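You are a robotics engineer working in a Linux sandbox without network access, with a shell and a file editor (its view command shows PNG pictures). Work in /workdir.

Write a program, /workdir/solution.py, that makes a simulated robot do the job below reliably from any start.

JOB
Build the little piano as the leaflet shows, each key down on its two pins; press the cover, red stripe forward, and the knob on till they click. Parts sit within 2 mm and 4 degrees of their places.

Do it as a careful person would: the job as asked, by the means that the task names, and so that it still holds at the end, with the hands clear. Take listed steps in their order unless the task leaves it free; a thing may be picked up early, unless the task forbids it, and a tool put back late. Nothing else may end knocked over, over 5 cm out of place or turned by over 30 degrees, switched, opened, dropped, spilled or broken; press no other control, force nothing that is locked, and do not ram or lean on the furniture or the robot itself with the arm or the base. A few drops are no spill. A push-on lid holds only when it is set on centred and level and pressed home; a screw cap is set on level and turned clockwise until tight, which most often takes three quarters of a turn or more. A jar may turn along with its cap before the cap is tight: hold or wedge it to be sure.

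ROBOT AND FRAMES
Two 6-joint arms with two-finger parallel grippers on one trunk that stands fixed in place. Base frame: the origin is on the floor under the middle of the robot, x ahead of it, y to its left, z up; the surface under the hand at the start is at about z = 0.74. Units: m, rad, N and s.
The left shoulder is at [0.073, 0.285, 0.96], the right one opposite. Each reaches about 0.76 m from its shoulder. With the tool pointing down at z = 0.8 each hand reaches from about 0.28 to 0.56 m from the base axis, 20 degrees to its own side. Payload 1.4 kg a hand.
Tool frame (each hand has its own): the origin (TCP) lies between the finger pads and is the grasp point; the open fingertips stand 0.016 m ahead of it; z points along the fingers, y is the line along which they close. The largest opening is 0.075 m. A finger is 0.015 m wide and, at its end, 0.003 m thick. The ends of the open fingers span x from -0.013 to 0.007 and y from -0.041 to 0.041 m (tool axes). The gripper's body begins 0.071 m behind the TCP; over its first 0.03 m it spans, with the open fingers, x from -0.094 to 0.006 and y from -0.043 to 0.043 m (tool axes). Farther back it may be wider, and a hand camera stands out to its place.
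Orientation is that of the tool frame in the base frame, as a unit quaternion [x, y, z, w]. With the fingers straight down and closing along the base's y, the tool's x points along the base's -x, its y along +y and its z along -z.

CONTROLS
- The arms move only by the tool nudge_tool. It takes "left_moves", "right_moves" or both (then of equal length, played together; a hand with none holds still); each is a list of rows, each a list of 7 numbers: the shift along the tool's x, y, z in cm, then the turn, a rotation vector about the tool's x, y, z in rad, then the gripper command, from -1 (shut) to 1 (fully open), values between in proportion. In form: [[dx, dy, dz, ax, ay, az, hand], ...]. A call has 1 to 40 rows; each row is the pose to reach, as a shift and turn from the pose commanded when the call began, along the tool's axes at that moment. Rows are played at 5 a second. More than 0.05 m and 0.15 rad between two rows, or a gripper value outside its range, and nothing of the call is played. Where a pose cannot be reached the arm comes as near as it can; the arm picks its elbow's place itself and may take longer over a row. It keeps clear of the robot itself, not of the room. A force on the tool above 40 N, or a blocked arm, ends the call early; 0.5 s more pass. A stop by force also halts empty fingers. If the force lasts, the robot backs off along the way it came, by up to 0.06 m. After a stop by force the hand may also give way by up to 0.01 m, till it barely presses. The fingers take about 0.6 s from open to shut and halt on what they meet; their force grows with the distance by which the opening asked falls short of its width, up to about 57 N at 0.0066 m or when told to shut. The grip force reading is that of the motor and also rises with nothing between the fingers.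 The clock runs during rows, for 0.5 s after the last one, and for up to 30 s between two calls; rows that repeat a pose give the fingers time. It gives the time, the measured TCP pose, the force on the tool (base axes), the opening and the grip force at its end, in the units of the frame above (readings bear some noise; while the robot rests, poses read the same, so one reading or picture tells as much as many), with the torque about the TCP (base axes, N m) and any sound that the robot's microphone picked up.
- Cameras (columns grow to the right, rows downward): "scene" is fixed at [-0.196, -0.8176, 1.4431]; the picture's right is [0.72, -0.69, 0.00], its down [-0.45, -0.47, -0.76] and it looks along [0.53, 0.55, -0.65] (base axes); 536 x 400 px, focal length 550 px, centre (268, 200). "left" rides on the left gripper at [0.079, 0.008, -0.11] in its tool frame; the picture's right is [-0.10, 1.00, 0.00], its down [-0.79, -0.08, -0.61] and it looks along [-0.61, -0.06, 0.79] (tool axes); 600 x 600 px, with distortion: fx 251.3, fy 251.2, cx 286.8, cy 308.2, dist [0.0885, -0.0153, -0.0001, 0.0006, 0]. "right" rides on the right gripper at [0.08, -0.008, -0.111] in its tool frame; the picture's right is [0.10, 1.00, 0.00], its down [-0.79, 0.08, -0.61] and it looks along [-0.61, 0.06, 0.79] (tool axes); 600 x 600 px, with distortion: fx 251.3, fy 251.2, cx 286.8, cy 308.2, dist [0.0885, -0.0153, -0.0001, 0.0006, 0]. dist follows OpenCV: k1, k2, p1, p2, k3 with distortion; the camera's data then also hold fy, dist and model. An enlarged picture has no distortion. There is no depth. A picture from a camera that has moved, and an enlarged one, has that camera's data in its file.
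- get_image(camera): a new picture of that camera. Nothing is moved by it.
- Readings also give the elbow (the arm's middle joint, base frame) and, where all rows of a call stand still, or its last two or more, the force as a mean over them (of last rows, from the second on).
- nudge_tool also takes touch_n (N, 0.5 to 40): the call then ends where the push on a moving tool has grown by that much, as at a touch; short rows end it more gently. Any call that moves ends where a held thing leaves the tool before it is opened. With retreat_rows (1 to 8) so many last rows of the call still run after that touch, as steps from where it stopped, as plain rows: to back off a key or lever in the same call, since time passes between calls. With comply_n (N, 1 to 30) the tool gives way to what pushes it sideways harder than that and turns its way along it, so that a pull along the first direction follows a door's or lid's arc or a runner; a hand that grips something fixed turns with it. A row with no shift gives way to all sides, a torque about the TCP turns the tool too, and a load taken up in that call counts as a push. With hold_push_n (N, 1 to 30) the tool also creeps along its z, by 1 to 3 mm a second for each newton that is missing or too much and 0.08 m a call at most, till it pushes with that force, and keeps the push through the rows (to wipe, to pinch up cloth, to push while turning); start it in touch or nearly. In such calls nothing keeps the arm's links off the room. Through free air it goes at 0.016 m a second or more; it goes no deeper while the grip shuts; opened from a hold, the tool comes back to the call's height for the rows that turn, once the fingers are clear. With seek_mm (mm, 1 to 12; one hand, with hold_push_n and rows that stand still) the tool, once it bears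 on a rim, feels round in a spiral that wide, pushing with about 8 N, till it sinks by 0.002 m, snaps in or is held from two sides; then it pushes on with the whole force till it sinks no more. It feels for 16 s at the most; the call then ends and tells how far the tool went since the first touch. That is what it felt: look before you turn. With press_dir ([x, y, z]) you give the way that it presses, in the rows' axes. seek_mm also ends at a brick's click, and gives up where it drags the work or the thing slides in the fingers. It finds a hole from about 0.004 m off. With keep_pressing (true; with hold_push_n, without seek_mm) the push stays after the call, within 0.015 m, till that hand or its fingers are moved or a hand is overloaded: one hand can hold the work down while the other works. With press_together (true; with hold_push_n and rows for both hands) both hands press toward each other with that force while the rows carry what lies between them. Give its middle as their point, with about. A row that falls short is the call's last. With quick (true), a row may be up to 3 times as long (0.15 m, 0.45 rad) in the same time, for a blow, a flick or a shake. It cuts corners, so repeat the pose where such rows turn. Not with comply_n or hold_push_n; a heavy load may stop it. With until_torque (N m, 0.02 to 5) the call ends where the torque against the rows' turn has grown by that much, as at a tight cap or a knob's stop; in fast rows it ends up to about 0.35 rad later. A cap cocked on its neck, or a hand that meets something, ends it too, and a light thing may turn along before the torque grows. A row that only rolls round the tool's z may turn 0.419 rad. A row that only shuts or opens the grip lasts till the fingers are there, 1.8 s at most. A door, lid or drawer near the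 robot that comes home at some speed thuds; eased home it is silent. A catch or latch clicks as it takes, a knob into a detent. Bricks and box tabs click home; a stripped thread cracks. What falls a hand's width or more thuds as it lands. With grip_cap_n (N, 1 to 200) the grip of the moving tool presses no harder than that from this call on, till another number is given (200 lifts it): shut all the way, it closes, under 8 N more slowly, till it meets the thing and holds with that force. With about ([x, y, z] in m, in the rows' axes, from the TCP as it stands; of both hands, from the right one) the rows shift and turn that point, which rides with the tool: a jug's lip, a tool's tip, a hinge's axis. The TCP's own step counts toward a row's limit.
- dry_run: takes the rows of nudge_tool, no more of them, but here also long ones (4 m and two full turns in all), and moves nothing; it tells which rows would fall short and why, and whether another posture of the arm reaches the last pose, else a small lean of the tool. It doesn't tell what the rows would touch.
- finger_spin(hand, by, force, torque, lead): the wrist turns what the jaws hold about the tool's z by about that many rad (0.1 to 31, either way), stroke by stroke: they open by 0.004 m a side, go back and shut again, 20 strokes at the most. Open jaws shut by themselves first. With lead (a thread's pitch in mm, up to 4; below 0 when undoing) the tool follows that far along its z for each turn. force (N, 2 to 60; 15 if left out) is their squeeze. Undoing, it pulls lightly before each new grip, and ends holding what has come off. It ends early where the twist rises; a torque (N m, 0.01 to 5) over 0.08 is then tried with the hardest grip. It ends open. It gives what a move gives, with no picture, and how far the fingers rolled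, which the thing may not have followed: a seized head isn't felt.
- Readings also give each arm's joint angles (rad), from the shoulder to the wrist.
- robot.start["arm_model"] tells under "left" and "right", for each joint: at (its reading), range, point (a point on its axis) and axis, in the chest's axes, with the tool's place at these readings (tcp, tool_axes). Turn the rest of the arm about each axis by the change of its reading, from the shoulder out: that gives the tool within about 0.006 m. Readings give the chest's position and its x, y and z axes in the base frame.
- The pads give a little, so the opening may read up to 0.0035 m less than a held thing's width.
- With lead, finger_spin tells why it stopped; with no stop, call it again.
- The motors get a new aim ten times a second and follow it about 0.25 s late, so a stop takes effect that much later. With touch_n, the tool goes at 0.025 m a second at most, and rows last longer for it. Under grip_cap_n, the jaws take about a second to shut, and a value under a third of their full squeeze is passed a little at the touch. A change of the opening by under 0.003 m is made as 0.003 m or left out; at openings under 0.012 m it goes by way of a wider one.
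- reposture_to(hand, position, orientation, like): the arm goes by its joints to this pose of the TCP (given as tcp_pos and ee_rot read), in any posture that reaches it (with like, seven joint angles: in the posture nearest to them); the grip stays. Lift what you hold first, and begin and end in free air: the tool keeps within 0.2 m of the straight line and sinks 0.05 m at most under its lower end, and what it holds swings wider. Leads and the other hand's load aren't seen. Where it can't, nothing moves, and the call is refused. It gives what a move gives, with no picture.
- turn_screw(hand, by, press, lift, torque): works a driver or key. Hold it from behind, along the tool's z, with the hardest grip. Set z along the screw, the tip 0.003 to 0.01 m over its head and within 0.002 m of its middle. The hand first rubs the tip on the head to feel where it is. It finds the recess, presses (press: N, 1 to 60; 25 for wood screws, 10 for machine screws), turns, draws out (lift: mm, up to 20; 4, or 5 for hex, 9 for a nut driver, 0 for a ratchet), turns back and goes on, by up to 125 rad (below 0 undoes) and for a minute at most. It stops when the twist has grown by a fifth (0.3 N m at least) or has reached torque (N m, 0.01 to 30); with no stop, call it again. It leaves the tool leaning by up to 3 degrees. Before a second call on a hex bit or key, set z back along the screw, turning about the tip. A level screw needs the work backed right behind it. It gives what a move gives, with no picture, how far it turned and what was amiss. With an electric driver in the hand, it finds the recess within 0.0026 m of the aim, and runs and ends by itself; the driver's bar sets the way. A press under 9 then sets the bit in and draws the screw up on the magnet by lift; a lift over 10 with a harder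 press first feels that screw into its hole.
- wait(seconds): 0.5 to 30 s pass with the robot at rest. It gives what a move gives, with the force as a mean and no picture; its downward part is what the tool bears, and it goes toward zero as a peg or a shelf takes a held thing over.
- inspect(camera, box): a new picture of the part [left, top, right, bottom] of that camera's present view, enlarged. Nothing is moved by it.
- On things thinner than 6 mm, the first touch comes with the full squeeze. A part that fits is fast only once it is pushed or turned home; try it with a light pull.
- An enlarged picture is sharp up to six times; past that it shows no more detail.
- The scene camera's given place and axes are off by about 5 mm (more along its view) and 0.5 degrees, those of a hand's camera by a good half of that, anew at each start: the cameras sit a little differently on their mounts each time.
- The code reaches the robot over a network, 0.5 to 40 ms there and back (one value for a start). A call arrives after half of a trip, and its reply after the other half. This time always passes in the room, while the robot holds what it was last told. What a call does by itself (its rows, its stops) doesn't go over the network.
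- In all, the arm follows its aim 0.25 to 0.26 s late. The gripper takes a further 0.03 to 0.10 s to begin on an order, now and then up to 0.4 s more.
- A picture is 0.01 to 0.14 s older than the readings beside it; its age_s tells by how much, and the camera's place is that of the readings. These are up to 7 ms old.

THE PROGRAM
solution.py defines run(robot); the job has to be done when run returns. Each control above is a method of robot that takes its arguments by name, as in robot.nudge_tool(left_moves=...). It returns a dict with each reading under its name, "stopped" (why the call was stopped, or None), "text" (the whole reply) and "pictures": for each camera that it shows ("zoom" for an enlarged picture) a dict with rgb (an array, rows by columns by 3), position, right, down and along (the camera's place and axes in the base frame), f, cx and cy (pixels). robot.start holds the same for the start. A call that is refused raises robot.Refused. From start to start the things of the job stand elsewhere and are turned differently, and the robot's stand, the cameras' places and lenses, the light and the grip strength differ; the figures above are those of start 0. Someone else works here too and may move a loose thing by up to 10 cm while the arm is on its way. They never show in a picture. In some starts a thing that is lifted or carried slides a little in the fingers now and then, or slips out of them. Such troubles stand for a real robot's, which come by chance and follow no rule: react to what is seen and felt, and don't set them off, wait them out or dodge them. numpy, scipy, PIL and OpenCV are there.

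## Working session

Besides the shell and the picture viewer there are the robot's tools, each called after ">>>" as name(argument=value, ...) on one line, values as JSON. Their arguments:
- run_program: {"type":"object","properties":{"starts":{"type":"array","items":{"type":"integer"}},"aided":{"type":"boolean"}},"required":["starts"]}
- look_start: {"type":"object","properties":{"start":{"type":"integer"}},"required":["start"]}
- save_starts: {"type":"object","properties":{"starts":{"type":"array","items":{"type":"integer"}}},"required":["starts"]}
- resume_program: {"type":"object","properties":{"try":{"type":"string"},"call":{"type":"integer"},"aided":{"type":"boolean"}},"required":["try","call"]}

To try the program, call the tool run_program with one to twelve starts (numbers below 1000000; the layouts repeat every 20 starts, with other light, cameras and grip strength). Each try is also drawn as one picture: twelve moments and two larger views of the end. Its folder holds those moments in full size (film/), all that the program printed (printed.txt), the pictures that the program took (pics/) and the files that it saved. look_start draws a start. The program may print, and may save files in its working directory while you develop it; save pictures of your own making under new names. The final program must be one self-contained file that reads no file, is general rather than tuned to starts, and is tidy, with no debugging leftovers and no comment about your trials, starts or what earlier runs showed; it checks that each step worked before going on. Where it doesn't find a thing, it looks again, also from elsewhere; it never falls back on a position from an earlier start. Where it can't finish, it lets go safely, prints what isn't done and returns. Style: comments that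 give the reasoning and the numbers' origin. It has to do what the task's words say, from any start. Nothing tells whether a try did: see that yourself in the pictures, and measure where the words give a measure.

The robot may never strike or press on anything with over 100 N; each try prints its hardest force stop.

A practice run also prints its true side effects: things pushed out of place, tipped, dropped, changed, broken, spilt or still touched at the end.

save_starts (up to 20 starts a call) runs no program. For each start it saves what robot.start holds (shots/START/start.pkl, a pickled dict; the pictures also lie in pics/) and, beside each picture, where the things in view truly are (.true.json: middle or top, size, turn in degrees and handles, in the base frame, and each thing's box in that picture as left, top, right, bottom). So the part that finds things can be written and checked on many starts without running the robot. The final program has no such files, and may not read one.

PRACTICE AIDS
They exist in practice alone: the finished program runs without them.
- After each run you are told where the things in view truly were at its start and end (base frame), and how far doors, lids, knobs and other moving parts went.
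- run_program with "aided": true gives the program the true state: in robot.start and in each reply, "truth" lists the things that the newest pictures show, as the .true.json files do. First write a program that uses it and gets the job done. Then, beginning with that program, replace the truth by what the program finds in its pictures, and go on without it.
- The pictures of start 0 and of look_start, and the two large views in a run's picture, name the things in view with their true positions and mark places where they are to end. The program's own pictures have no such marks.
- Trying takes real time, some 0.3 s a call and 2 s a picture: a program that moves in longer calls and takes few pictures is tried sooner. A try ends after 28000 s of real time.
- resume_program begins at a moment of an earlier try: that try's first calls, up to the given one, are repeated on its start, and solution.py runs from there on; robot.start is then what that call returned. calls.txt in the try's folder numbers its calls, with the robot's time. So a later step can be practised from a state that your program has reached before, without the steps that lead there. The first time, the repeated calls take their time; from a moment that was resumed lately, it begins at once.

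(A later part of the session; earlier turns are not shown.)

```bash
cd /workdir; cat src/h_*.py; sed -n 1,200p src/i_*.py
```

```text
# ----------------------------------------------------------------------------------------
# Choosing grasps, and a place for the bed
# ----------------------------------------------------------------------------------------

FINGERTIP = 16.
HOVER = 55.                 # from this far above a grasp the camera sees the whole part
PITCHES = np.array([0, 10, -10, 20, -20, 28]) * DEG
SLANTS = np.array([0, 6, -6, 11, -11, 16, -16]) * DEG
REGRASP_COST = 6.
# Corners of the hand's bulk in the tool frame: fingers' backs, body and camera.
BULK = np.array([(x, side * y, z) for x, y, z in ((-60, 50, -60), (6, 50, -60), (-94, 43, -71), (105, 30, -100))
                 for side in (-1, 1)])


def grasp_pose(hold, heading, pitch, slant=0.):
    """The tool's pose with its fingertips at hold. Pitch leans it along heading, slant across."""
    return flat(*hold, heading) @ turn(x=slant) @ turn(y=math.pi - pitch) @ shift(z=-FINGERTIP)


def grasp_on(part, backward, pitch, slant=0.):
    """The fingers close across the part, and the camera rides over one end of it.

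    A key is put in with the camera over its front. The cover is held off its middle, which
    brings its near end into the picture.
    """
    heading = math.atan2(part.long_axis[1], part.long_axis[0]) + math.pi * backward
    hold = part.hold - (18 * part.long_axis * (-1) ** backward if part is COVER else 0)
    return grasp_pose(hold, heading, pitch, slant)


def pin_shape():
    pins = Shape(9.)
    for part, seat in STEPS:
        for (x, y, z), height in zip(apply(seat, part.holes), part.pins):
            pins.add(drum(x, y, 2, 0, z + height, 4), WHITE, edges="none")
    return pins


def hand_points(opening):
    """Points on the outlines of the fingers and on the near side of the hand's bulk."""
    fingers = [apply(P, shape.edges[::5, :3]) for shape, P in gripper(opening)[:2]]
    return np.vstack([*fingers, BULK, HAND_HULL[:6], [(x, y, -59) for x in (-94, -45, 7) for y in range(-66, 67, 22)]])


class Relief:
    """The height of the table and of the things on it, in cells of 2 mm."""

    CORNER, CELLS = np.array([50, -700]), np.array([350, 700])

    def __init__(self, things):
        x, y = (low + 1 + 2. * np.arange(n) for low, n in zip(self.CORNER, self.CELLS))
        eye, grid = shift(z=1e5) @ turn(x=math.pi), np.stack(np.meshgrid(x, -y, [1e5 - LEVEL]), -1)
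        depth = cast([(shape, inv(eye) @ P) for shape, P in things], grid.reshape(-1, 3))[0]
        self.height = np.maximum(1e5 - depth, TABLE).reshape(grid.shape[:2])
        self.grown = cv2.dilate(self.height, np.ones((3, 3)))

    def gaps(self, points, grown=False):
        """How far points are above it; grown widens each thing by one cell."""
        x, y = np.moveaxis(np.clip((points[..., :2] - self.CORNER) / 2, 0, self.CELLS - 1).astype(int), -1, 0)
        return points[..., 2] - (self.grown if grown else self.height)[y, x]


class Way:
    """A way to pick a part up."""

    def __init__(self, cost, arm, seen, backward, pitch, slant, spin):
        self.cost, self.arm, self.seen, self.slant, self.spin = cost, arm, seen, slant, spin
        self.grasp = grasp_on(seen.part, backward, pitch)
        self.approach = grasp_on(seen.part, backward, pitch, slant)
        self.note = '%s back%d pitch%d slant%d cost%.1f' % (arm.side, backward, round(pitch / DEG), round(slant / DEG), cost)  #D

    @property
    def pick(self):
        """The tool's pose. The knob has no front, so its own turn is left out."""
        T = self.seen.pose
        return (flat(*T[:3, 3], self.spin) if self.seen.part.round else T) @ self.approach


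class Planner(Bench):
    @property
    def known(self):
        return self.obstacles + [(seen.part.shape, seen.pose) for seen in self.loose if seen.views > 1]

    def relief(self):
        return Relief(self.known + [(pin_shape(), self.bed)])

    def strain(self, arm, T):
        """A cost for working at T and just above it; infinite if that is out of reach."""
        # The leaflet stands behind the farthest things, and leans back by a quarter of its height.
        bulk = apply(T, BULK)
        if (bulk[:, 0] > self.far + 0.25 * (bulk[:, 2] - LEVEL)).any():
            return math.inf
        margin = arm.margin(T)
        if margin > 0.1:
            margin = min(margin, arm.margin(shift(z=HOVER) @ T) + 0.1)
        return max(0., 0.8 - margin) ** 2 * 2 if margin > 0.1 else math.inf

    def ways_to_pick(self, seen, any_end=False):
        part, ways = seen.part, []
        for arm in self.arms:
            if np.linalg.norm((seen.middle - arm.base)[:2]) > 720:
                continue
            bearing = math.atan2(*(seen.middle - arm.base)[1::-1])
            for backward in (0, 1) if any_end or part is COVER else (0,):
                for pitch in PITCHES:
                    options = []
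                    for slant in SLANTS:
                        way = Way((pitch / 0.3) ** 2 + (slant / 0.2) ** 2, arm, seen, backward, pitch, slant, bearing - 90 * DEG)
                        if all(way.cost < other.cost for other in options):
                            way.cost += self.strain(arm, way.pick) + 10 * (arm.clearance(way.pick) < seen.refused + 4)
                            options.append(way)
                    ways += [way for way in sorted(options, key=lambda way: way.cost)[:1] if way.cost < math.inf]
        return sorted(ways, key=lambda way: way.cost)

    def best_way(self, ways, target):
        """The cheapest of ways that also reaches target with the part, as (cost, way)."""
        best = math.inf, None
        for way in ways:
            if way.cost >= best[0]:
                break
            T = target @ way.grasp
            stretch = max(0., way.arm.solve(shift(z=20) @ T)[1] - 470)      # a nearly straight arm lands badly
            cost = way.cost + self.strain(way.arm, T) + (stretch / 17) ** 2
            if cost < best[0]:
                best = cost, way
        return best

    def placeable(self, part, target):
        return any(self.strain(arm, target @ grasp_on(part, backward, pitch)) < math.inf
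                   for pitch in PITCHES for arm in self.arms for backward in range(1 + (part is COVER)))

    def finger_room(self, seen):
        """The gap beside a part where it is gripped, up to 30 mm."""
        part, gaps = seen.part, [30.]
        across = np.abs(np.cross(part.long_axis, (0, 0, 1)))
        for other in self.loose:
            if other is not seen and other.views > 1:
                points = apply(inv(seen.pose) @ other.pose, other.part.outline) - part.hold
                gaps += list(np.abs(points[np.abs(points @ part.long_axis) < 35] @ across) - part.width / 2)
        return min(gaps)

    def spots(self, seen, behind=False):
        """Places on the trays' floors, or behind the bed, to set a part down 18 mm clear of all else."""
        part, floors = seen.part, [(floor, LEVEL) for floor in self.floors]
        if behind:
            floors.append((ConvexHull(apply(self.bed, box(-130, 100, 110, 160, 0, 0))[:, :2]), TABLE))
        taken = cKDTree(np.vstack([other.outline for other in self.loose if other is not seen and other.views != 1]
                                  + [apply(self.bed, BED_OUTLINE)[:, :2]] + self.clutter))
        for floor, z in floors:
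            step, heading = (25, 0.) if z == LEVEL else (10, yaw_of(self.bed))
            xs, ys = (np.arange(low + 10, high, step) for low, high in zip(floor.min_bound, floor.max_bound))
            for x, y, yaw in product(xs, ys, heading + np.arange(12) * 30 * DEG):
                spot = Sighting(part, flat(x, y, z, yaw) @ shift(-part.middle[0], -part.middle[1]), 1.)
                points = spot.outline
                if ((points @ floor.equations[:, :2].T + floor.equations[:, 2]).max() < 5
                        and taken.query(points)[0].min() > 18):
                    yield spot

    def best_detour(self, seen, target):
        """For a part that no grasp brings to target: a way to pick it up, and a spot from which one does."""
        ways, best = self.ways_to_pick(seen, any_end=True), (math.inf, None, None)
        for spot in self.spots(seen):
            cost, way = self.best_way(ways, spot.pose)
            cost += 0.002 * np.linalg.norm(spot.middle - seen.middle)
            if cost < best[0]:
                best = min(best, (cost + self.best_way(self.ways_to_pick(spot), target)[0], way, spot),
                           key=lambda option: option[0])
        return best[1:]

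    def crowding(self, bed):
        """How far the bed at this pose would push into the trays, which end 20 mm beyond the parts."""
        points = apply(inv(bed), np.vstack([apply(seen.pose, seen.part.outline) for seen in self.loose if seen.views > 1]))
        gaps = np.maximum(BED.corners.min(0) - points, points - BED.corners.max(0))[:, :2].max(1)
        return max(0., 22 - gaps.min())

    def bed_costs(self, steps):
        """A function that tells how hard steps would be with the bed at a given pose."""
        spare = {part: self.sightings(part) for part, _ in steps}
        picks = [(part, seat, self.ways_to_pick(spare[part].pop(0))) for part, seat in steps]

        def cost(bed):
            total = 0.
            for part, seat, ways in picks:
                direct = self.best_way(ways, bed @ seat)[0]
                total += min(direct, REGRASP_COST) if direct < math.inf or self.placeable(part, bed @ seat) else 100
            return total
        return cost

    def best_bed_pose(self, cost):
        """Where to put the bed: facing the robot, and no nearer to the table's edge than things lie now."""
        middle = apply(self.bed, BED_MIDDLE)
        options = []
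        for yaw in np.arange(-120, -59, 10) * DEG:
            nearest = self.near - apply(turn(z=yaw), BED.corners - BED_MIDDLE)[:, 0].min() + 10
            for x in np.arange(max(nearest, 280), max(nearest, middle[0]) + 20, 30):
                for y in middle[1] + np.array([0, -20, 20, -40, 40]):
                    T = flat(x, y, self.bed[2, 3], yaw) @ shift(*-BED_MIDDLE)
                    effort = 0.1 * self.crowding(T) + 0.003 * np.linalg.norm(middle[:2] - (x, y)) + (yaw + 90 * DEG) ** 2
                    options.append((effort, T))
        best = math.inf, None
        for effort, T in sorted(options, key=lambda option: option[0]):
            if effort < min(best[0], 4):
                best = min(best, (effort + cost(T), T), key=lambda option: option[0])
        return best


# ----------------------------------------------------------------------------------------
# Handling
# ----------------------------------------------------------------------------------------

TIP = np.array([[0, 0, FINGERTIP]])
TIP_CORNERS = np.array([(x, 0, z) for x, z in ((6, 16), (-4.4, 16), (-11.7, 8.7))])
RIM_SEEN = 0.11             # contrast of a rim under a key; shadows alone stay below 0.1
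PRESS = 28.                 # N; push fits need up to 30, and the arm presses a little harder than told
# The bed is dragged by a cheek, between the pins: hold, width, cost.
HANDLES = [((-117.4, 14, 20), 44.8, 0.), ((101.4, 14, 20), 12.8, 1.)]


def squared(grasp, part):
    """The grasp once the pads have drawn the part to their middle and set it square."""
    y = np.cross(part.long_axis, (0, 0, 1))
    y *= np.sign(y @ grasp[:3, 1])
    z = unit(grasp[:3, 2] - y * (y @ grasp[:3, 2]))
    return pose(np.array([np.cross(y, z), y, z]).T, grasp[:3, 3] - y * (y @ grasp[:3, 3]))


def hole_errors(part, T):
    """Where each hole is, from where it belongs; T is the part's pose from its seat."""
    return apply(T, part.holes) - part.holes


class Worker(Planner):
    # -- the bed

    def track_bed(self, view, others=(), pictures=None):
        """Measures the bed from nearby; False if it is not where it was."""
        pivot = apply(inv(self.bed), view.arm.tool[:3, 3]) * [1, 1, 0] + [0, 0, KEY_LEVEL]
        for spread, reaches in (([3, 3, 2, .008, .008, .015], (8, 5, 3, 2)), ([12, 12, 3, .01, .01, .06], (20, *WIDE))):
            fit = view.fit(self.piano, self.bed, spread, others, reaches, pivot=pivot, pictures=pictures)
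            log('   bed', fit.shares * 100, brief(inv(self.bed) @ fit.pose))  #D
            keep('bed', view, pictures or [view.picture], len(self.piano), self.bed, fit.pose, fit.score, view.arm.part and view.arm.part.name, view.arm.grasp)  #D
            if fit.score > FAIR:
                self.bed = fit.pose
                return True
        return False

    def bed_path(self, goal):
        """Poses that lead the bed to goal. It is turned where its corners (154 mm out) have room."""
        start, end = apply(self.bed, BED_MIDDLE), apply(goal, BED_MIDDLE)
        yaw = yaw_of(self.bed)
        angle = wrap(yaw_of(goal) - yaw)
        stops = [(*start, yaw), (*end, yaw + angle)]
        if abs(angle) > 15 * DEG:
            y = np.concatenate([seen.outline[:, 1] for seen in self.loose])
            right, left = y[y < start[1]].max(initial=-1e3) + 180, y[y > start[1]].min(initial=1e3) - 180
            hub = max(end[0], self.near + 135), np.clip(end[1], right, left) if right < left else (left + right) / 2, end[2]
            stops[1:1] = [(*hub, yaw), (*hub, yaw + angle)]
        path = []
        for a, b in zip(np.array(stops), np.array(stops[1:])):
            count = math.ceil(max(np.linalg.norm(b[:2] - a[:2]) / 10, abs(b[3] - a[3]) / 0.07, 1))
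            path += [flat(*a + (b - a) * (i + 1) / count) @ shift(*-BED_MIDDLE) for i in range(count)]
        return path

    def best_stroke(self, path):
        """The arm and grasp that carry the bed farthest along path, with the width there and that part of path."""
        options = []
        for arm, (hold, width, cost), heading, pitch in product(self.arms, HANDLES, (90 * DEG, -90 * DEG), PITCHES[:5]):
            grasp = grasp_pose(hold, heading, pitch)
            clear = takewhile(lambda T: arm.clearance(T @ grasp) > 15, [self.bed] + path)
            strains = list(takewhile(math.isfinite, (self.strain(arm, T @ grasp) for T in clear)))
            if len(strains) > 1:
                cost += (pitch / 0.3) ** 2 + np.mean(strains) + (len(strains) <= len(path)) * (12 - 8 * len(strains) / len(path))
                options.append((cost, arm, grasp, width, path[:len(strains) - 1]))
        return min(options, key=lambda option: option[0])[1:] if options else None

    def drag_bed(self, goal):
        """One stroke toward goal; True if the hand went all the way. The bed slides on its feet."""
        whole = self.bed_path(goal)
        stroke = self.best_stroke(whole)
        if not stroke:
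            return False
        arm, grasp, width, path = stroke
        log('stroke', arm.side, width, brief(grasp), len(path), len(whole))  #D
        self.go(arm, shift(z=HOVER) @ self.bed @ grasp)
        arm.jaws(width + 18)
        before = self.bed
        if not self.track_bed(View(arm)) or np.linalg.norm(untwist(inv(before) @ self.bed)[:3]) > 15:
            return False
        arm.settle(shift(z=20) @ self.bed @ grasp, TIP, (3, 4), 3)
        arm.glide(self.bed @ grasp, 4.)
        arm.jaws(0)
        if abs(arm.width - width + 1.5) < 4:
            grasp = inv(self.bed) @ arm.tool
            goals = [arm.joints(T @ grasp) for T in path]
            arm.play(goals + goals[-1:])
            for _ in range(0 if arm.halted else 3):     # the soft arm trails under the bed's friction
                lag = goals[-1] - arm.q
                log('   lag', lag * 1e3, arm.reply[arm.side + '_wrist_force'])  #D
                arm.play([arm.solve(arm.command)[0] + 0.7 * np.clip(lag, -0.05, 0.05)] * 3)
            arm.play([arm.q] * 3)
            moved = arm.tool @ inv(grasp)
            self.bed = flat(*moved[:2, 3], self.bed[2, 3], yaw_of(moved))
        arm.jaws(width + 14)
        arm.glide(shift(z=30) @ arm.tool, 6.)
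        self.rise(arm, CLEAR_HEIGHT)
        return len(path) == len(whole)

    def place_bed(self):
        """Turns the bed to face the robot, where both arms reach it well."""
        cost, beyond = self.bed_costs(STEPS), np.zeros(3)
        for _ in range(6):
            least, goal = self.best_bed_pose(cost)
            log('bed at', brief(self.bed), cost(self.bed), 'goal', brief(goal), least, beyond)  #D
            if cost(self.bed) < least + 1.5:
                break
            complete = self.drag_bed(shift(*beyond) @ goal)
            self.seek_bed()
            if complete:        # the hand gives under the bed's friction, so the next stroke aims beyond
                beyond[:2] = np.clip(beyond + 0.8 * (apply(goal, BED_MIDDLE) - apply(self.bed, BED_MIDDLE)), -16, 16)[:2]

    # -- picking up

    def see_again(self, way):
        """Looks at the part that the hand hovers over. False if it no longer lies as it did."""
        seen, view = way.seen, View(way.arm)
        again = view.examine(seen.part, seen.pose, self.obstacles, (0, -6, 6))
        log('   again', again.score, again.lead, brief(inv(seen.pose) @ again.pose), again.pose[2, 3])  #D
        if again.score < GOOD:
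            seen.views = 0
            return False
        same_way = seen.part.round or again.pose[:3, 1] @ seen.pose[:3, 1] > 0
        if not same_way and again.lead < seen.lead / 2:
            again.pose, same_way = reversed_pose(seen.part, again.pose), True
        seen.pose, seen.lead = again.pose, max(seen.lead, again.lead)
        if seen.part not in PUSH_FITS:
            seen.rim = view.rim_contrast(seen.part, seen.pose)
            log('   rim', seen.rim)  #D
        return same_way

    def see_closer(self, way):
        """A last look from just above the part, which takes out what the arm erred on its way down."""
        seen, view = way.seen, View(way.arm)
        pictures = [view.close_up(apply(seen.pose, seen.part.shape.corners))]
        starts = view.likely_slips(pictures[0], seen.pose, SHARP.middle, 0.01)[:1] if seen.part is SHARP else [np.eye(4)]
        spread = np.r_[1.5 + 2.5 * seen.part.long_axis[:2], 1.5, .005, .005, 1e-3 if seen.part.round else .01]
        fit = view.fit(seen.part.body, seen.pose, spread, self.obstacles, WIDE[1:] if seen.part in WHITES else NARROW, starts, seen.part.middle, pictures)
        log('   closer', fit.score, brief(inv(seen.pose) @ fit.pose))  #D
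        keep('closer', view, pictures, seen.part.name, seen.pose, fit.pose, fit.score)  #D
        if fit.score > FAIR:
            seen.pose = fit.pose
        return fit.shares.max() > GOOD      # its sides are still where they were

    def let_go(self, arm, room):
        """Opens the fingers by room and lifts them off the part."""
        arm.part = None
        arm.jaws(arm.gripped + 2 + room)        # the pads have given by about 2 mm
        arm.glide(shift(z=30) @ arm.tool, 4.)

    def pick(self, way):
        """Picks a part up; False if that failed."""
        arm, seen, part = way.arm, way.seen, way.seen.part
        room = np.clip(self.finger_room(seen) - 6, 7, 20)       # a finger is up to 6 mm thick there
        log('pick', part.name, way.note, 'room', room)  #D
        self.go(arm, shift(z=HOVER) @ way.pick)
        arm.jaws(part.width + room)
        if not self.see_again(way):
            return False
        above = shift(z=part.high[2] - part.hold[2] + 5)
        arm.settle(above @ way.pick, TIP, (room / 6, 4), 4)
        if not self.see_closer(way):
            return False
        if seen.rim > RIM_SEEN and seen.prised < RIM / 3:
            self.prise(way, seen.pose)
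            return False
        for tolerance in (1.8, 2.3, math.inf):
            arm.glide(way.pick, 3.)
            log('   at pick', (apply(arm.tool, TIP) - apply(way.pick, TIP))[0])  #D
            if arm.halted:
                seen.refused = arm.clearance(way.pick)
                arm.glide(shift(z=30) @ arm.tool, 4.)
                return False
            if abs((apply(arm.tool, TIP) - apply(way.pick, TIP))[0, 2]) < tolerance:
                break
            arm.glide(above @ way.pick, 4.)
            arm.settle(above @ way.pick, TIP, (room / 6, 2), 3)
        grasp = squared(inv(way.pick @ inv(way.approach)) @ arm.tool, part)
        if way.slant:
            arm.jaws(part.width + 0.5)      # tips the part square to the pads before they press hard
        arm.take(part, grasp)
        log('   width', arm.width, brief(grasp))  #D
        if not -5 < arm.width - part.width < 2.5:
            self.let_go(arm, room)
            self.lose(seen)
            return False
        gripped = arm.tool
        arm.glide(shift(z=25) @ gripped, 4.)
        if self.tray_hangs(way):
            arm.glide(gripped, 4.)
            self.let_go(arm, room)
            self.prise(way, gripped @ inv(grasp))
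            return False
        self.loose.remove(seen)
        return True

    def tray_hangs(self, way):
        """Whether a rim that ran under the key's rear hole is still there now that the key is lifted."""
```

```bash
cd /workdir; sed -n 201,470p src/i_*.py
```

```text
        arm, seen = way.arm, way.seen
        if seen.rim < RIM_SEEN or seen.prised > 5:
            return False
        steps = View(arm).rim_steps(seen.part, arm.tool @ inv(arm.grasp), 55)
        log('   hangs', seen.rim, np.linalg.norm(steps, axis=2).max(1) * 100)  #D
        return np.linalg.norm(steps, axis=2).max() > 0.6 * seen.rim

    def prise(self, way, T):
        """Works a key at T up off the rim that is wedged in its rear hole.

        The fingertips stand on the rim and grip it there. Rolled about one of them, it comes up
        by about 3 mm, and the tray feels no pull.
        """
        arm, part = way.arm, way.seen.part

        def rolled(tool, side, angle):
            pivot = pose(T[:3, :3], apply(tool, TIP)[0]) @ shift(side * (part.width / 2 + 3))
            return pivot @ turn(y=side * angle) @ inv(pivot) @ tool

        options = product([T @ grasp_pose((0, REAR_PIN, RIM), 90 * DEG, pitch) for pitch in PITCHES[:3]], (-1, 1))
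        tool, side = max(options, key=lambda option: min(0.7, *(arm.margin(rolled(*option, angle)) for angle in (0, 0.6))))
        log('   prise', brief(inv(T) @ tool), side, [round(arm.margin(rolled(tool, side, a)), 2) for a in (0, 0.6)])  #D
        arm.settle(shift(z=17) @ tool, TIP, (1.5, 3), 3)
        arm.glide(shift(z=-7) @ tool, 3.)
        arm.take(part, inv(T) @ arm.tool)
        tool = arm.tool
        log('   on rim', apply(inv(T) @ tool, TIP), arm.width)  #D
        lead = np.zeros(2)          # against the soft arm's drift, which would drag the tray
        for angle, height in ((0.2, -4), (0.4, -4), (0.6, -4), (0.6, 6), (0.4, 6), (0.2, 6), (0, 6), (0, 4)):
            goal = rolled(tool, side, angle)
            arm.glide(shift(*lead, height) @ goal)
            lead += 0.5 * (apply(goal, TIP) - apply(arm.tool, TIP))[0, :2]
        self.let_go(arm, 9)
        way.seen.prised += 1

    def fit_held(self, view, pictures):
        """Measures how the part sits in the fingers. It can slide along them and swing between them."""
        arm, part = view.arm, view.arm.part
        guess, pivot = arm.tool @ inv(arm.grasp), apply(arm.grasp, (0, 0, 10))
        along, across = part.long_axis, np.abs(np.cross(part.long_axis, (0, 0, 1)))

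        def spread(slide, sink, swing):
            return np.r_[0.6 + slide * along + (0, 0, sink), ((0.01 + swing * across)[:2]), 1e-3 if part.round else 0.01]

        if part is SHARP:
            fit = max((view.fit(part.body, guess, spread(6, 1, 0.05), (), (3, 2, 2), [start], pivot, pictures[1:])
                       for start in view.likely_slips(pictures[1], guess, pivot, 0.45)[:4]), key=lambda fit: fit.support.prod())
        else:
            fit = view.fit(part.body, guess, spread(1.5, 0.5, 0.007), self.obstacles, WIDE[1:], pivot=pivot, pictures=pictures)
            log('   held', fit.shares * 100, fit.support, brief(inv(guess) @ fit.pose))  #D
            if fit.score < 0.65:
                starts = [shift(*pivot) @ turn(*angle * across) @ shift(*slide * along - pivot)
                          for angle in (0, 0.1, -0.1, 0.2, -0.2, 0.35, -0.35) for slide in (0, 6, -6)]
                moved = view.fit(part.body, guess, spread(8, 3, 0.2), self.obstacles, WIDE[1:], starts, pivot, pictures)
                fit = moved if moved.shares.sum() > fit.shares.sum() + 0.25 else fit      # chance gains less
        log('   hold', fit.shares * 100, fit.support, brief(inv(guess) @ fit.pose))  #D
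        keep('held', view, pictures, part.name, guess, fit.pose, fit.score)  #D
        if fit.score > FAIR:
            arm.grasp = inv(fit.pose) @ arm.tool
        return fit.score > FAIR

    def set_down(self, arm, spot):
        """Lays the held part down on spot. False if something is in the way there."""
        T = spot.pose @ arm.grasp
        log('set down', brief(spot.pose))  #D
        self.go(arm, shift(z=HOVER) @ T)
        clutter = View(arm).clutter(spot)
        log('   clutter', len(clutter))  #D
        if len(clutter) > 15:
            self.clutter += clutter
            return False
        arm.settle(shift(z=20) @ T, TIP, (3, 4), 2)
        arm.glide(shift(z=-1) @ T)
        if arm.tool[2, 3] > T[2, 3] + 7:
            self.clutter.append(spot.middle[:2])
            self.rise(arm, CLEAR_HEIGHT)
            return False
        lying = arm.tool @ inv(arm.grasp)
        spot.pose, spot.views = flat(*lying[:2, 3], spot.pose[2, 3], yaw_of(lying)), 2
        self.loose.append(spot)
        self.let_go(arm, 12)
        return True

    def put_aside(self, arm):
        """Lays the held part down on the nearest free spot within reach."""
        held, relief, hand = Sighting(arm.part, arm.tool @ inv(arm.grasp), 1.), self.relief(), hand_points(arm.width + 14)

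        def cost(spot):
            T = spot.pose @ arm.grasp
            in_the_way = max(0., -relief.gaps(apply(T, hand), True).min()) + 1.5 * (spot.pose[2, 3] < LEVEL)
            return self.strain(arm, T) + 0.002 * np.linalg.norm(spot.middle - held.middle) + in_the_way

        for _ in range(6):
            spot = min(self.spots(held, behind=True), key=cost, default=None)
            if spot and cost(spot) < 12 and self.set_down(arm, spot):
                return spot
        raise Stuck("there is no room to lay the %s down" % arm.part.name)

    # -- putting in

    def over(self, arm, seat, height):
        """The tool's pose that holds its part height above seat."""
        return self.bed @ seat @ shift(z=height) @ arm.grasp

    def within_reach(self, arm, seat):
        """Whether the held part can be put in. Leaning by over 35 degrees, the hand would meet the piano."""
        poses = [self.over(arm, seat, height) for height in (0, 40)]
        return min(map(arm.margin, poses)) > 0 and -poses[0][2, 2] > math.cos(35 * DEG)

    def hover(self, arm, seat):
        """Where the held part is looked at. A sharp shows best against the white of E and F."""
        height = HOVER - 10
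        if arm.part is SHARP:
            eye = apply(arm.grasp, arm.mount[:3, 3])
            front = SHARP.low[1] + (SHARP.low[1] - eye[1]) * (height - KEY_HEIGHT) / eye[2]
            T = self.over(arm, shift(-PITCH, -54 - front, KEY_LEVEL), height)
            if arm.margin(T) > 0:
                return T
        return self.over(arm, seat, height)

    def measure(self, arm, seat, refit=True):
        """The held part's hole errors, with it and the bed seen in the same pictures.

        None if either is not seen.
        """
        view, corners = View(arm), arm.part.shape.corners
        pictures = [view.picture, view.close_up(apply(arm.tool @ inv(arm.grasp), corners[corners[:, 1] > -45]))]
        if not self.track_bed(view, arm.load, pictures):
            self.rise(arm, CLEAR_HEIGHT)
            self.seek_bed()
            return None
        if refit and not self.fit_held(view, pictures):
            return None
        errors = hole_errors(arm.part, inv(self.bed @ seat) @ arm.tool @ inv(arm.grasp))
        log('  holes', errors.ravel())  #D
        return errors

    def line_up(self, arm, seat):
        """Brings the holes right over their pins, whose points catch within about 1.5 mm."""
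        part = arm.part
        height = part.pins.max() + 4
        for n in range(8):
            if not self.within_reach(arm, seat):
                return False
            arm.settle(self.over(arm, seat, height), apply(inv(arm.grasp), part.holes), (0.5 if n else 2.5, 1.5), 4)
            errors = None if arm.halted else self.measure(arm, seat, part is not SHARP)
            if errors is None:
                return False
            if np.linalg.norm(errors[:, :2], axis=1).max() < 0.7 + 0.07 * n and np.abs(errors[:, 2] - height).max() < 2.5:
                return True
        return False

    def lower(self, arm, seat):
        """Slides the part down its pins as far as the fingers have room. True if it is on all of them."""
        part = arm.part
        height = max(0., part.beside + 0.7 - seat[2, 3] - apply(arm.grasp, TIP_CORNERS)[:, 2].min())
        arm.glide(self.over(arm, seat, height))
        log('   glide', height, hole_errors(part, inv(self.bed @ seat) @ arm.tool @ inv(arm.grasp)).ravel(), arm.reply[arm.side + '_wrist_force'])  #D
        errors = self.measure(arm, seat, part is not SHARP)
        if part in PUSH_FITS and errors is not None and errors[:, 2].max() > height + 4.5:
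            arm.press(12., seek_mm=4)       # their holes are tight, so it feels round for them
            log('   sought', arm.clicks)  #D
            if arm.clicks:
                return True
            errors = self.measure(arm, seat)
        if errors is None:
            return False
        # A pin that is not yet well inside its hole has to be right under it.
        allowed = np.where(errors[:, 2] < part.pins - 3, 2.5, 1.2)
        return (errors[:, 2] < height + 4.5).all() and (np.linalg.norm(errors[:, :2], axis=1) < allowed).all()

    def insert(self, arm, seat):
        """Brings the held part onto its pins. If it catches, it is tried again a little to the side."""
        for dx, dy in ((0, 0), (0, 0), (0, 1.2), (0, -1.2), (0.8, 0), (-0.8, 0)):
            aim = seat @ shift(dx, dy)
            if arm.halted or not self.within_reach(arm, seat):
                return False
            self.go(arm, self.hover(arm, seat))
            if self.measure(arm, seat) is not None and self.line_up(arm, aim):
                if self.lower(arm, aim):
                    return True
                arm.glide(shift(z=25) @ arm.tool, 3.)
        return False

    # -- making sure

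    def feel(self, arm, part, seat, grasp, point, force=0.):
        """How high a point of a part's top stands above its place, felt with shut fingertips.

        They are aimed 6 mm too low, which makes some 4 N; with force they then press that hard.
        """
        T = self.bed @ seat @ pose(grasp[:3, :3], (*point[:2], part.high[2])) @ shift(z=-FINGERTIP)
        arm.jaws(0)
        if np.linalg.norm((apply(arm.tool, TIP) - apply(T, TIP))[0, :2]) > 4:
            self.go(arm, shift(z=35) @ T)
            arm.settle(shift(z=20) @ T, TIP, (2, 3), 3)
        lowest = apply(T, TIP_CORNERS)[:, 2].min() - apply(T, TIP)[0, 2]
        arm.glide(shift(z=-6 - lowest) @ T, 3.)
        if force:
            arm.press(force)
        height = apply(inv(self.bed @ seat) @ arm.tool, TIP_CORNERS)[:, 2].min() - part.high[2]
        log('  felt', height, arm.clicks, arm.reply[arm.side + '_wrist_force'])  #D
        arm.glide(shift(z=25) @ arm.tool, 6.)
        return height

    def seat_part(self, arm, seat):
        """Lets go of the part that is on its pins and sees it home.

        None if it is home, else how high it has stayed above its seat.
        """
        part, grasp = arm.part, arm.grasp
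        if part not in PUSH_FITS:
            self.let_go(arm, 7)
            height = self.feel(arm, part, seat, grasp, (0, apply(grasp, TIP)[0, 1]))
            return None if abs(height) < 2.5 else height        # on a pin's point it stands 5 mm or more higher
        if not arm.clicks:
            arm.press(PRESS)
        log('  pressed', arm.clicks, hole_errors(part, inv(self.bed @ seat) @ arm.tool @ inv(grasp)).ravel())  #D
        self.let_go(arm, 7)
        for point in [*part.holes * 0.8, part.hold]:
            if not arm.clicks:
                height = self.feel(arm, part, seat, grasp, point, PRESS + 2)
        return None if arm.clicks or height < 1.5 else height

    def take_back(self, arm, part, grasp, T):
        """Grips a part that has stayed on top of its pins, at about T, and lifts it off."""
        arm.jaws(part.width + 9)
        arm.settle(shift(z=25) @ T @ grasp, TIP, (1.5, 3), 3)
        arm.glide(T @ grasp, 3.)
        if not arm.take(part, squared(inv(T) @ arm.tool, part)):
            arm.part, arm.gripped = part, part.width
            raise Slipped
        arm.glide(shift(z=30) @ arm.tool, 3.)

    def put_in(self, arm, seat):
        """Puts the held part in its seat; failing that, it is laid aside."""
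        part, arm.clicks = arm.part, 0
        for _ in range(3):
            if not self.insert(arm, seat):
                break
            grasp = arm.grasp
            height = self.seat_part(arm, seat)
            if height is None:
                return True
            self.take_back(arm, part, grasp, self.bed @ seat @ shift(z=max(height, 0)))
        self.put_aside(arm)
        return False

    def fetch(self, part, seat):
        """One try at bringing a part to its seat, if need be by way of a new grasp; True if it is home."""
        target, spot = self.bed @ seat, None
        way = min((self.best_way(self.ways_to_pick(seen), target) for seen in self.sightings(part)),
                  key=lambda option: option[0])[1]
        if way is None:
            way, spot = self.best_detour(self.sightings(part)[0], target)
        if way is None:
            raise Stuck("the %s cannot be brought to its place" % part.name)
        if not self.pick(way):
            return False
        if not spot:
            return self.put_in(way.arm, seat)
        if not self.set_down(way.arm, spot):
            self.put_aside(way.arm)
        return False
```

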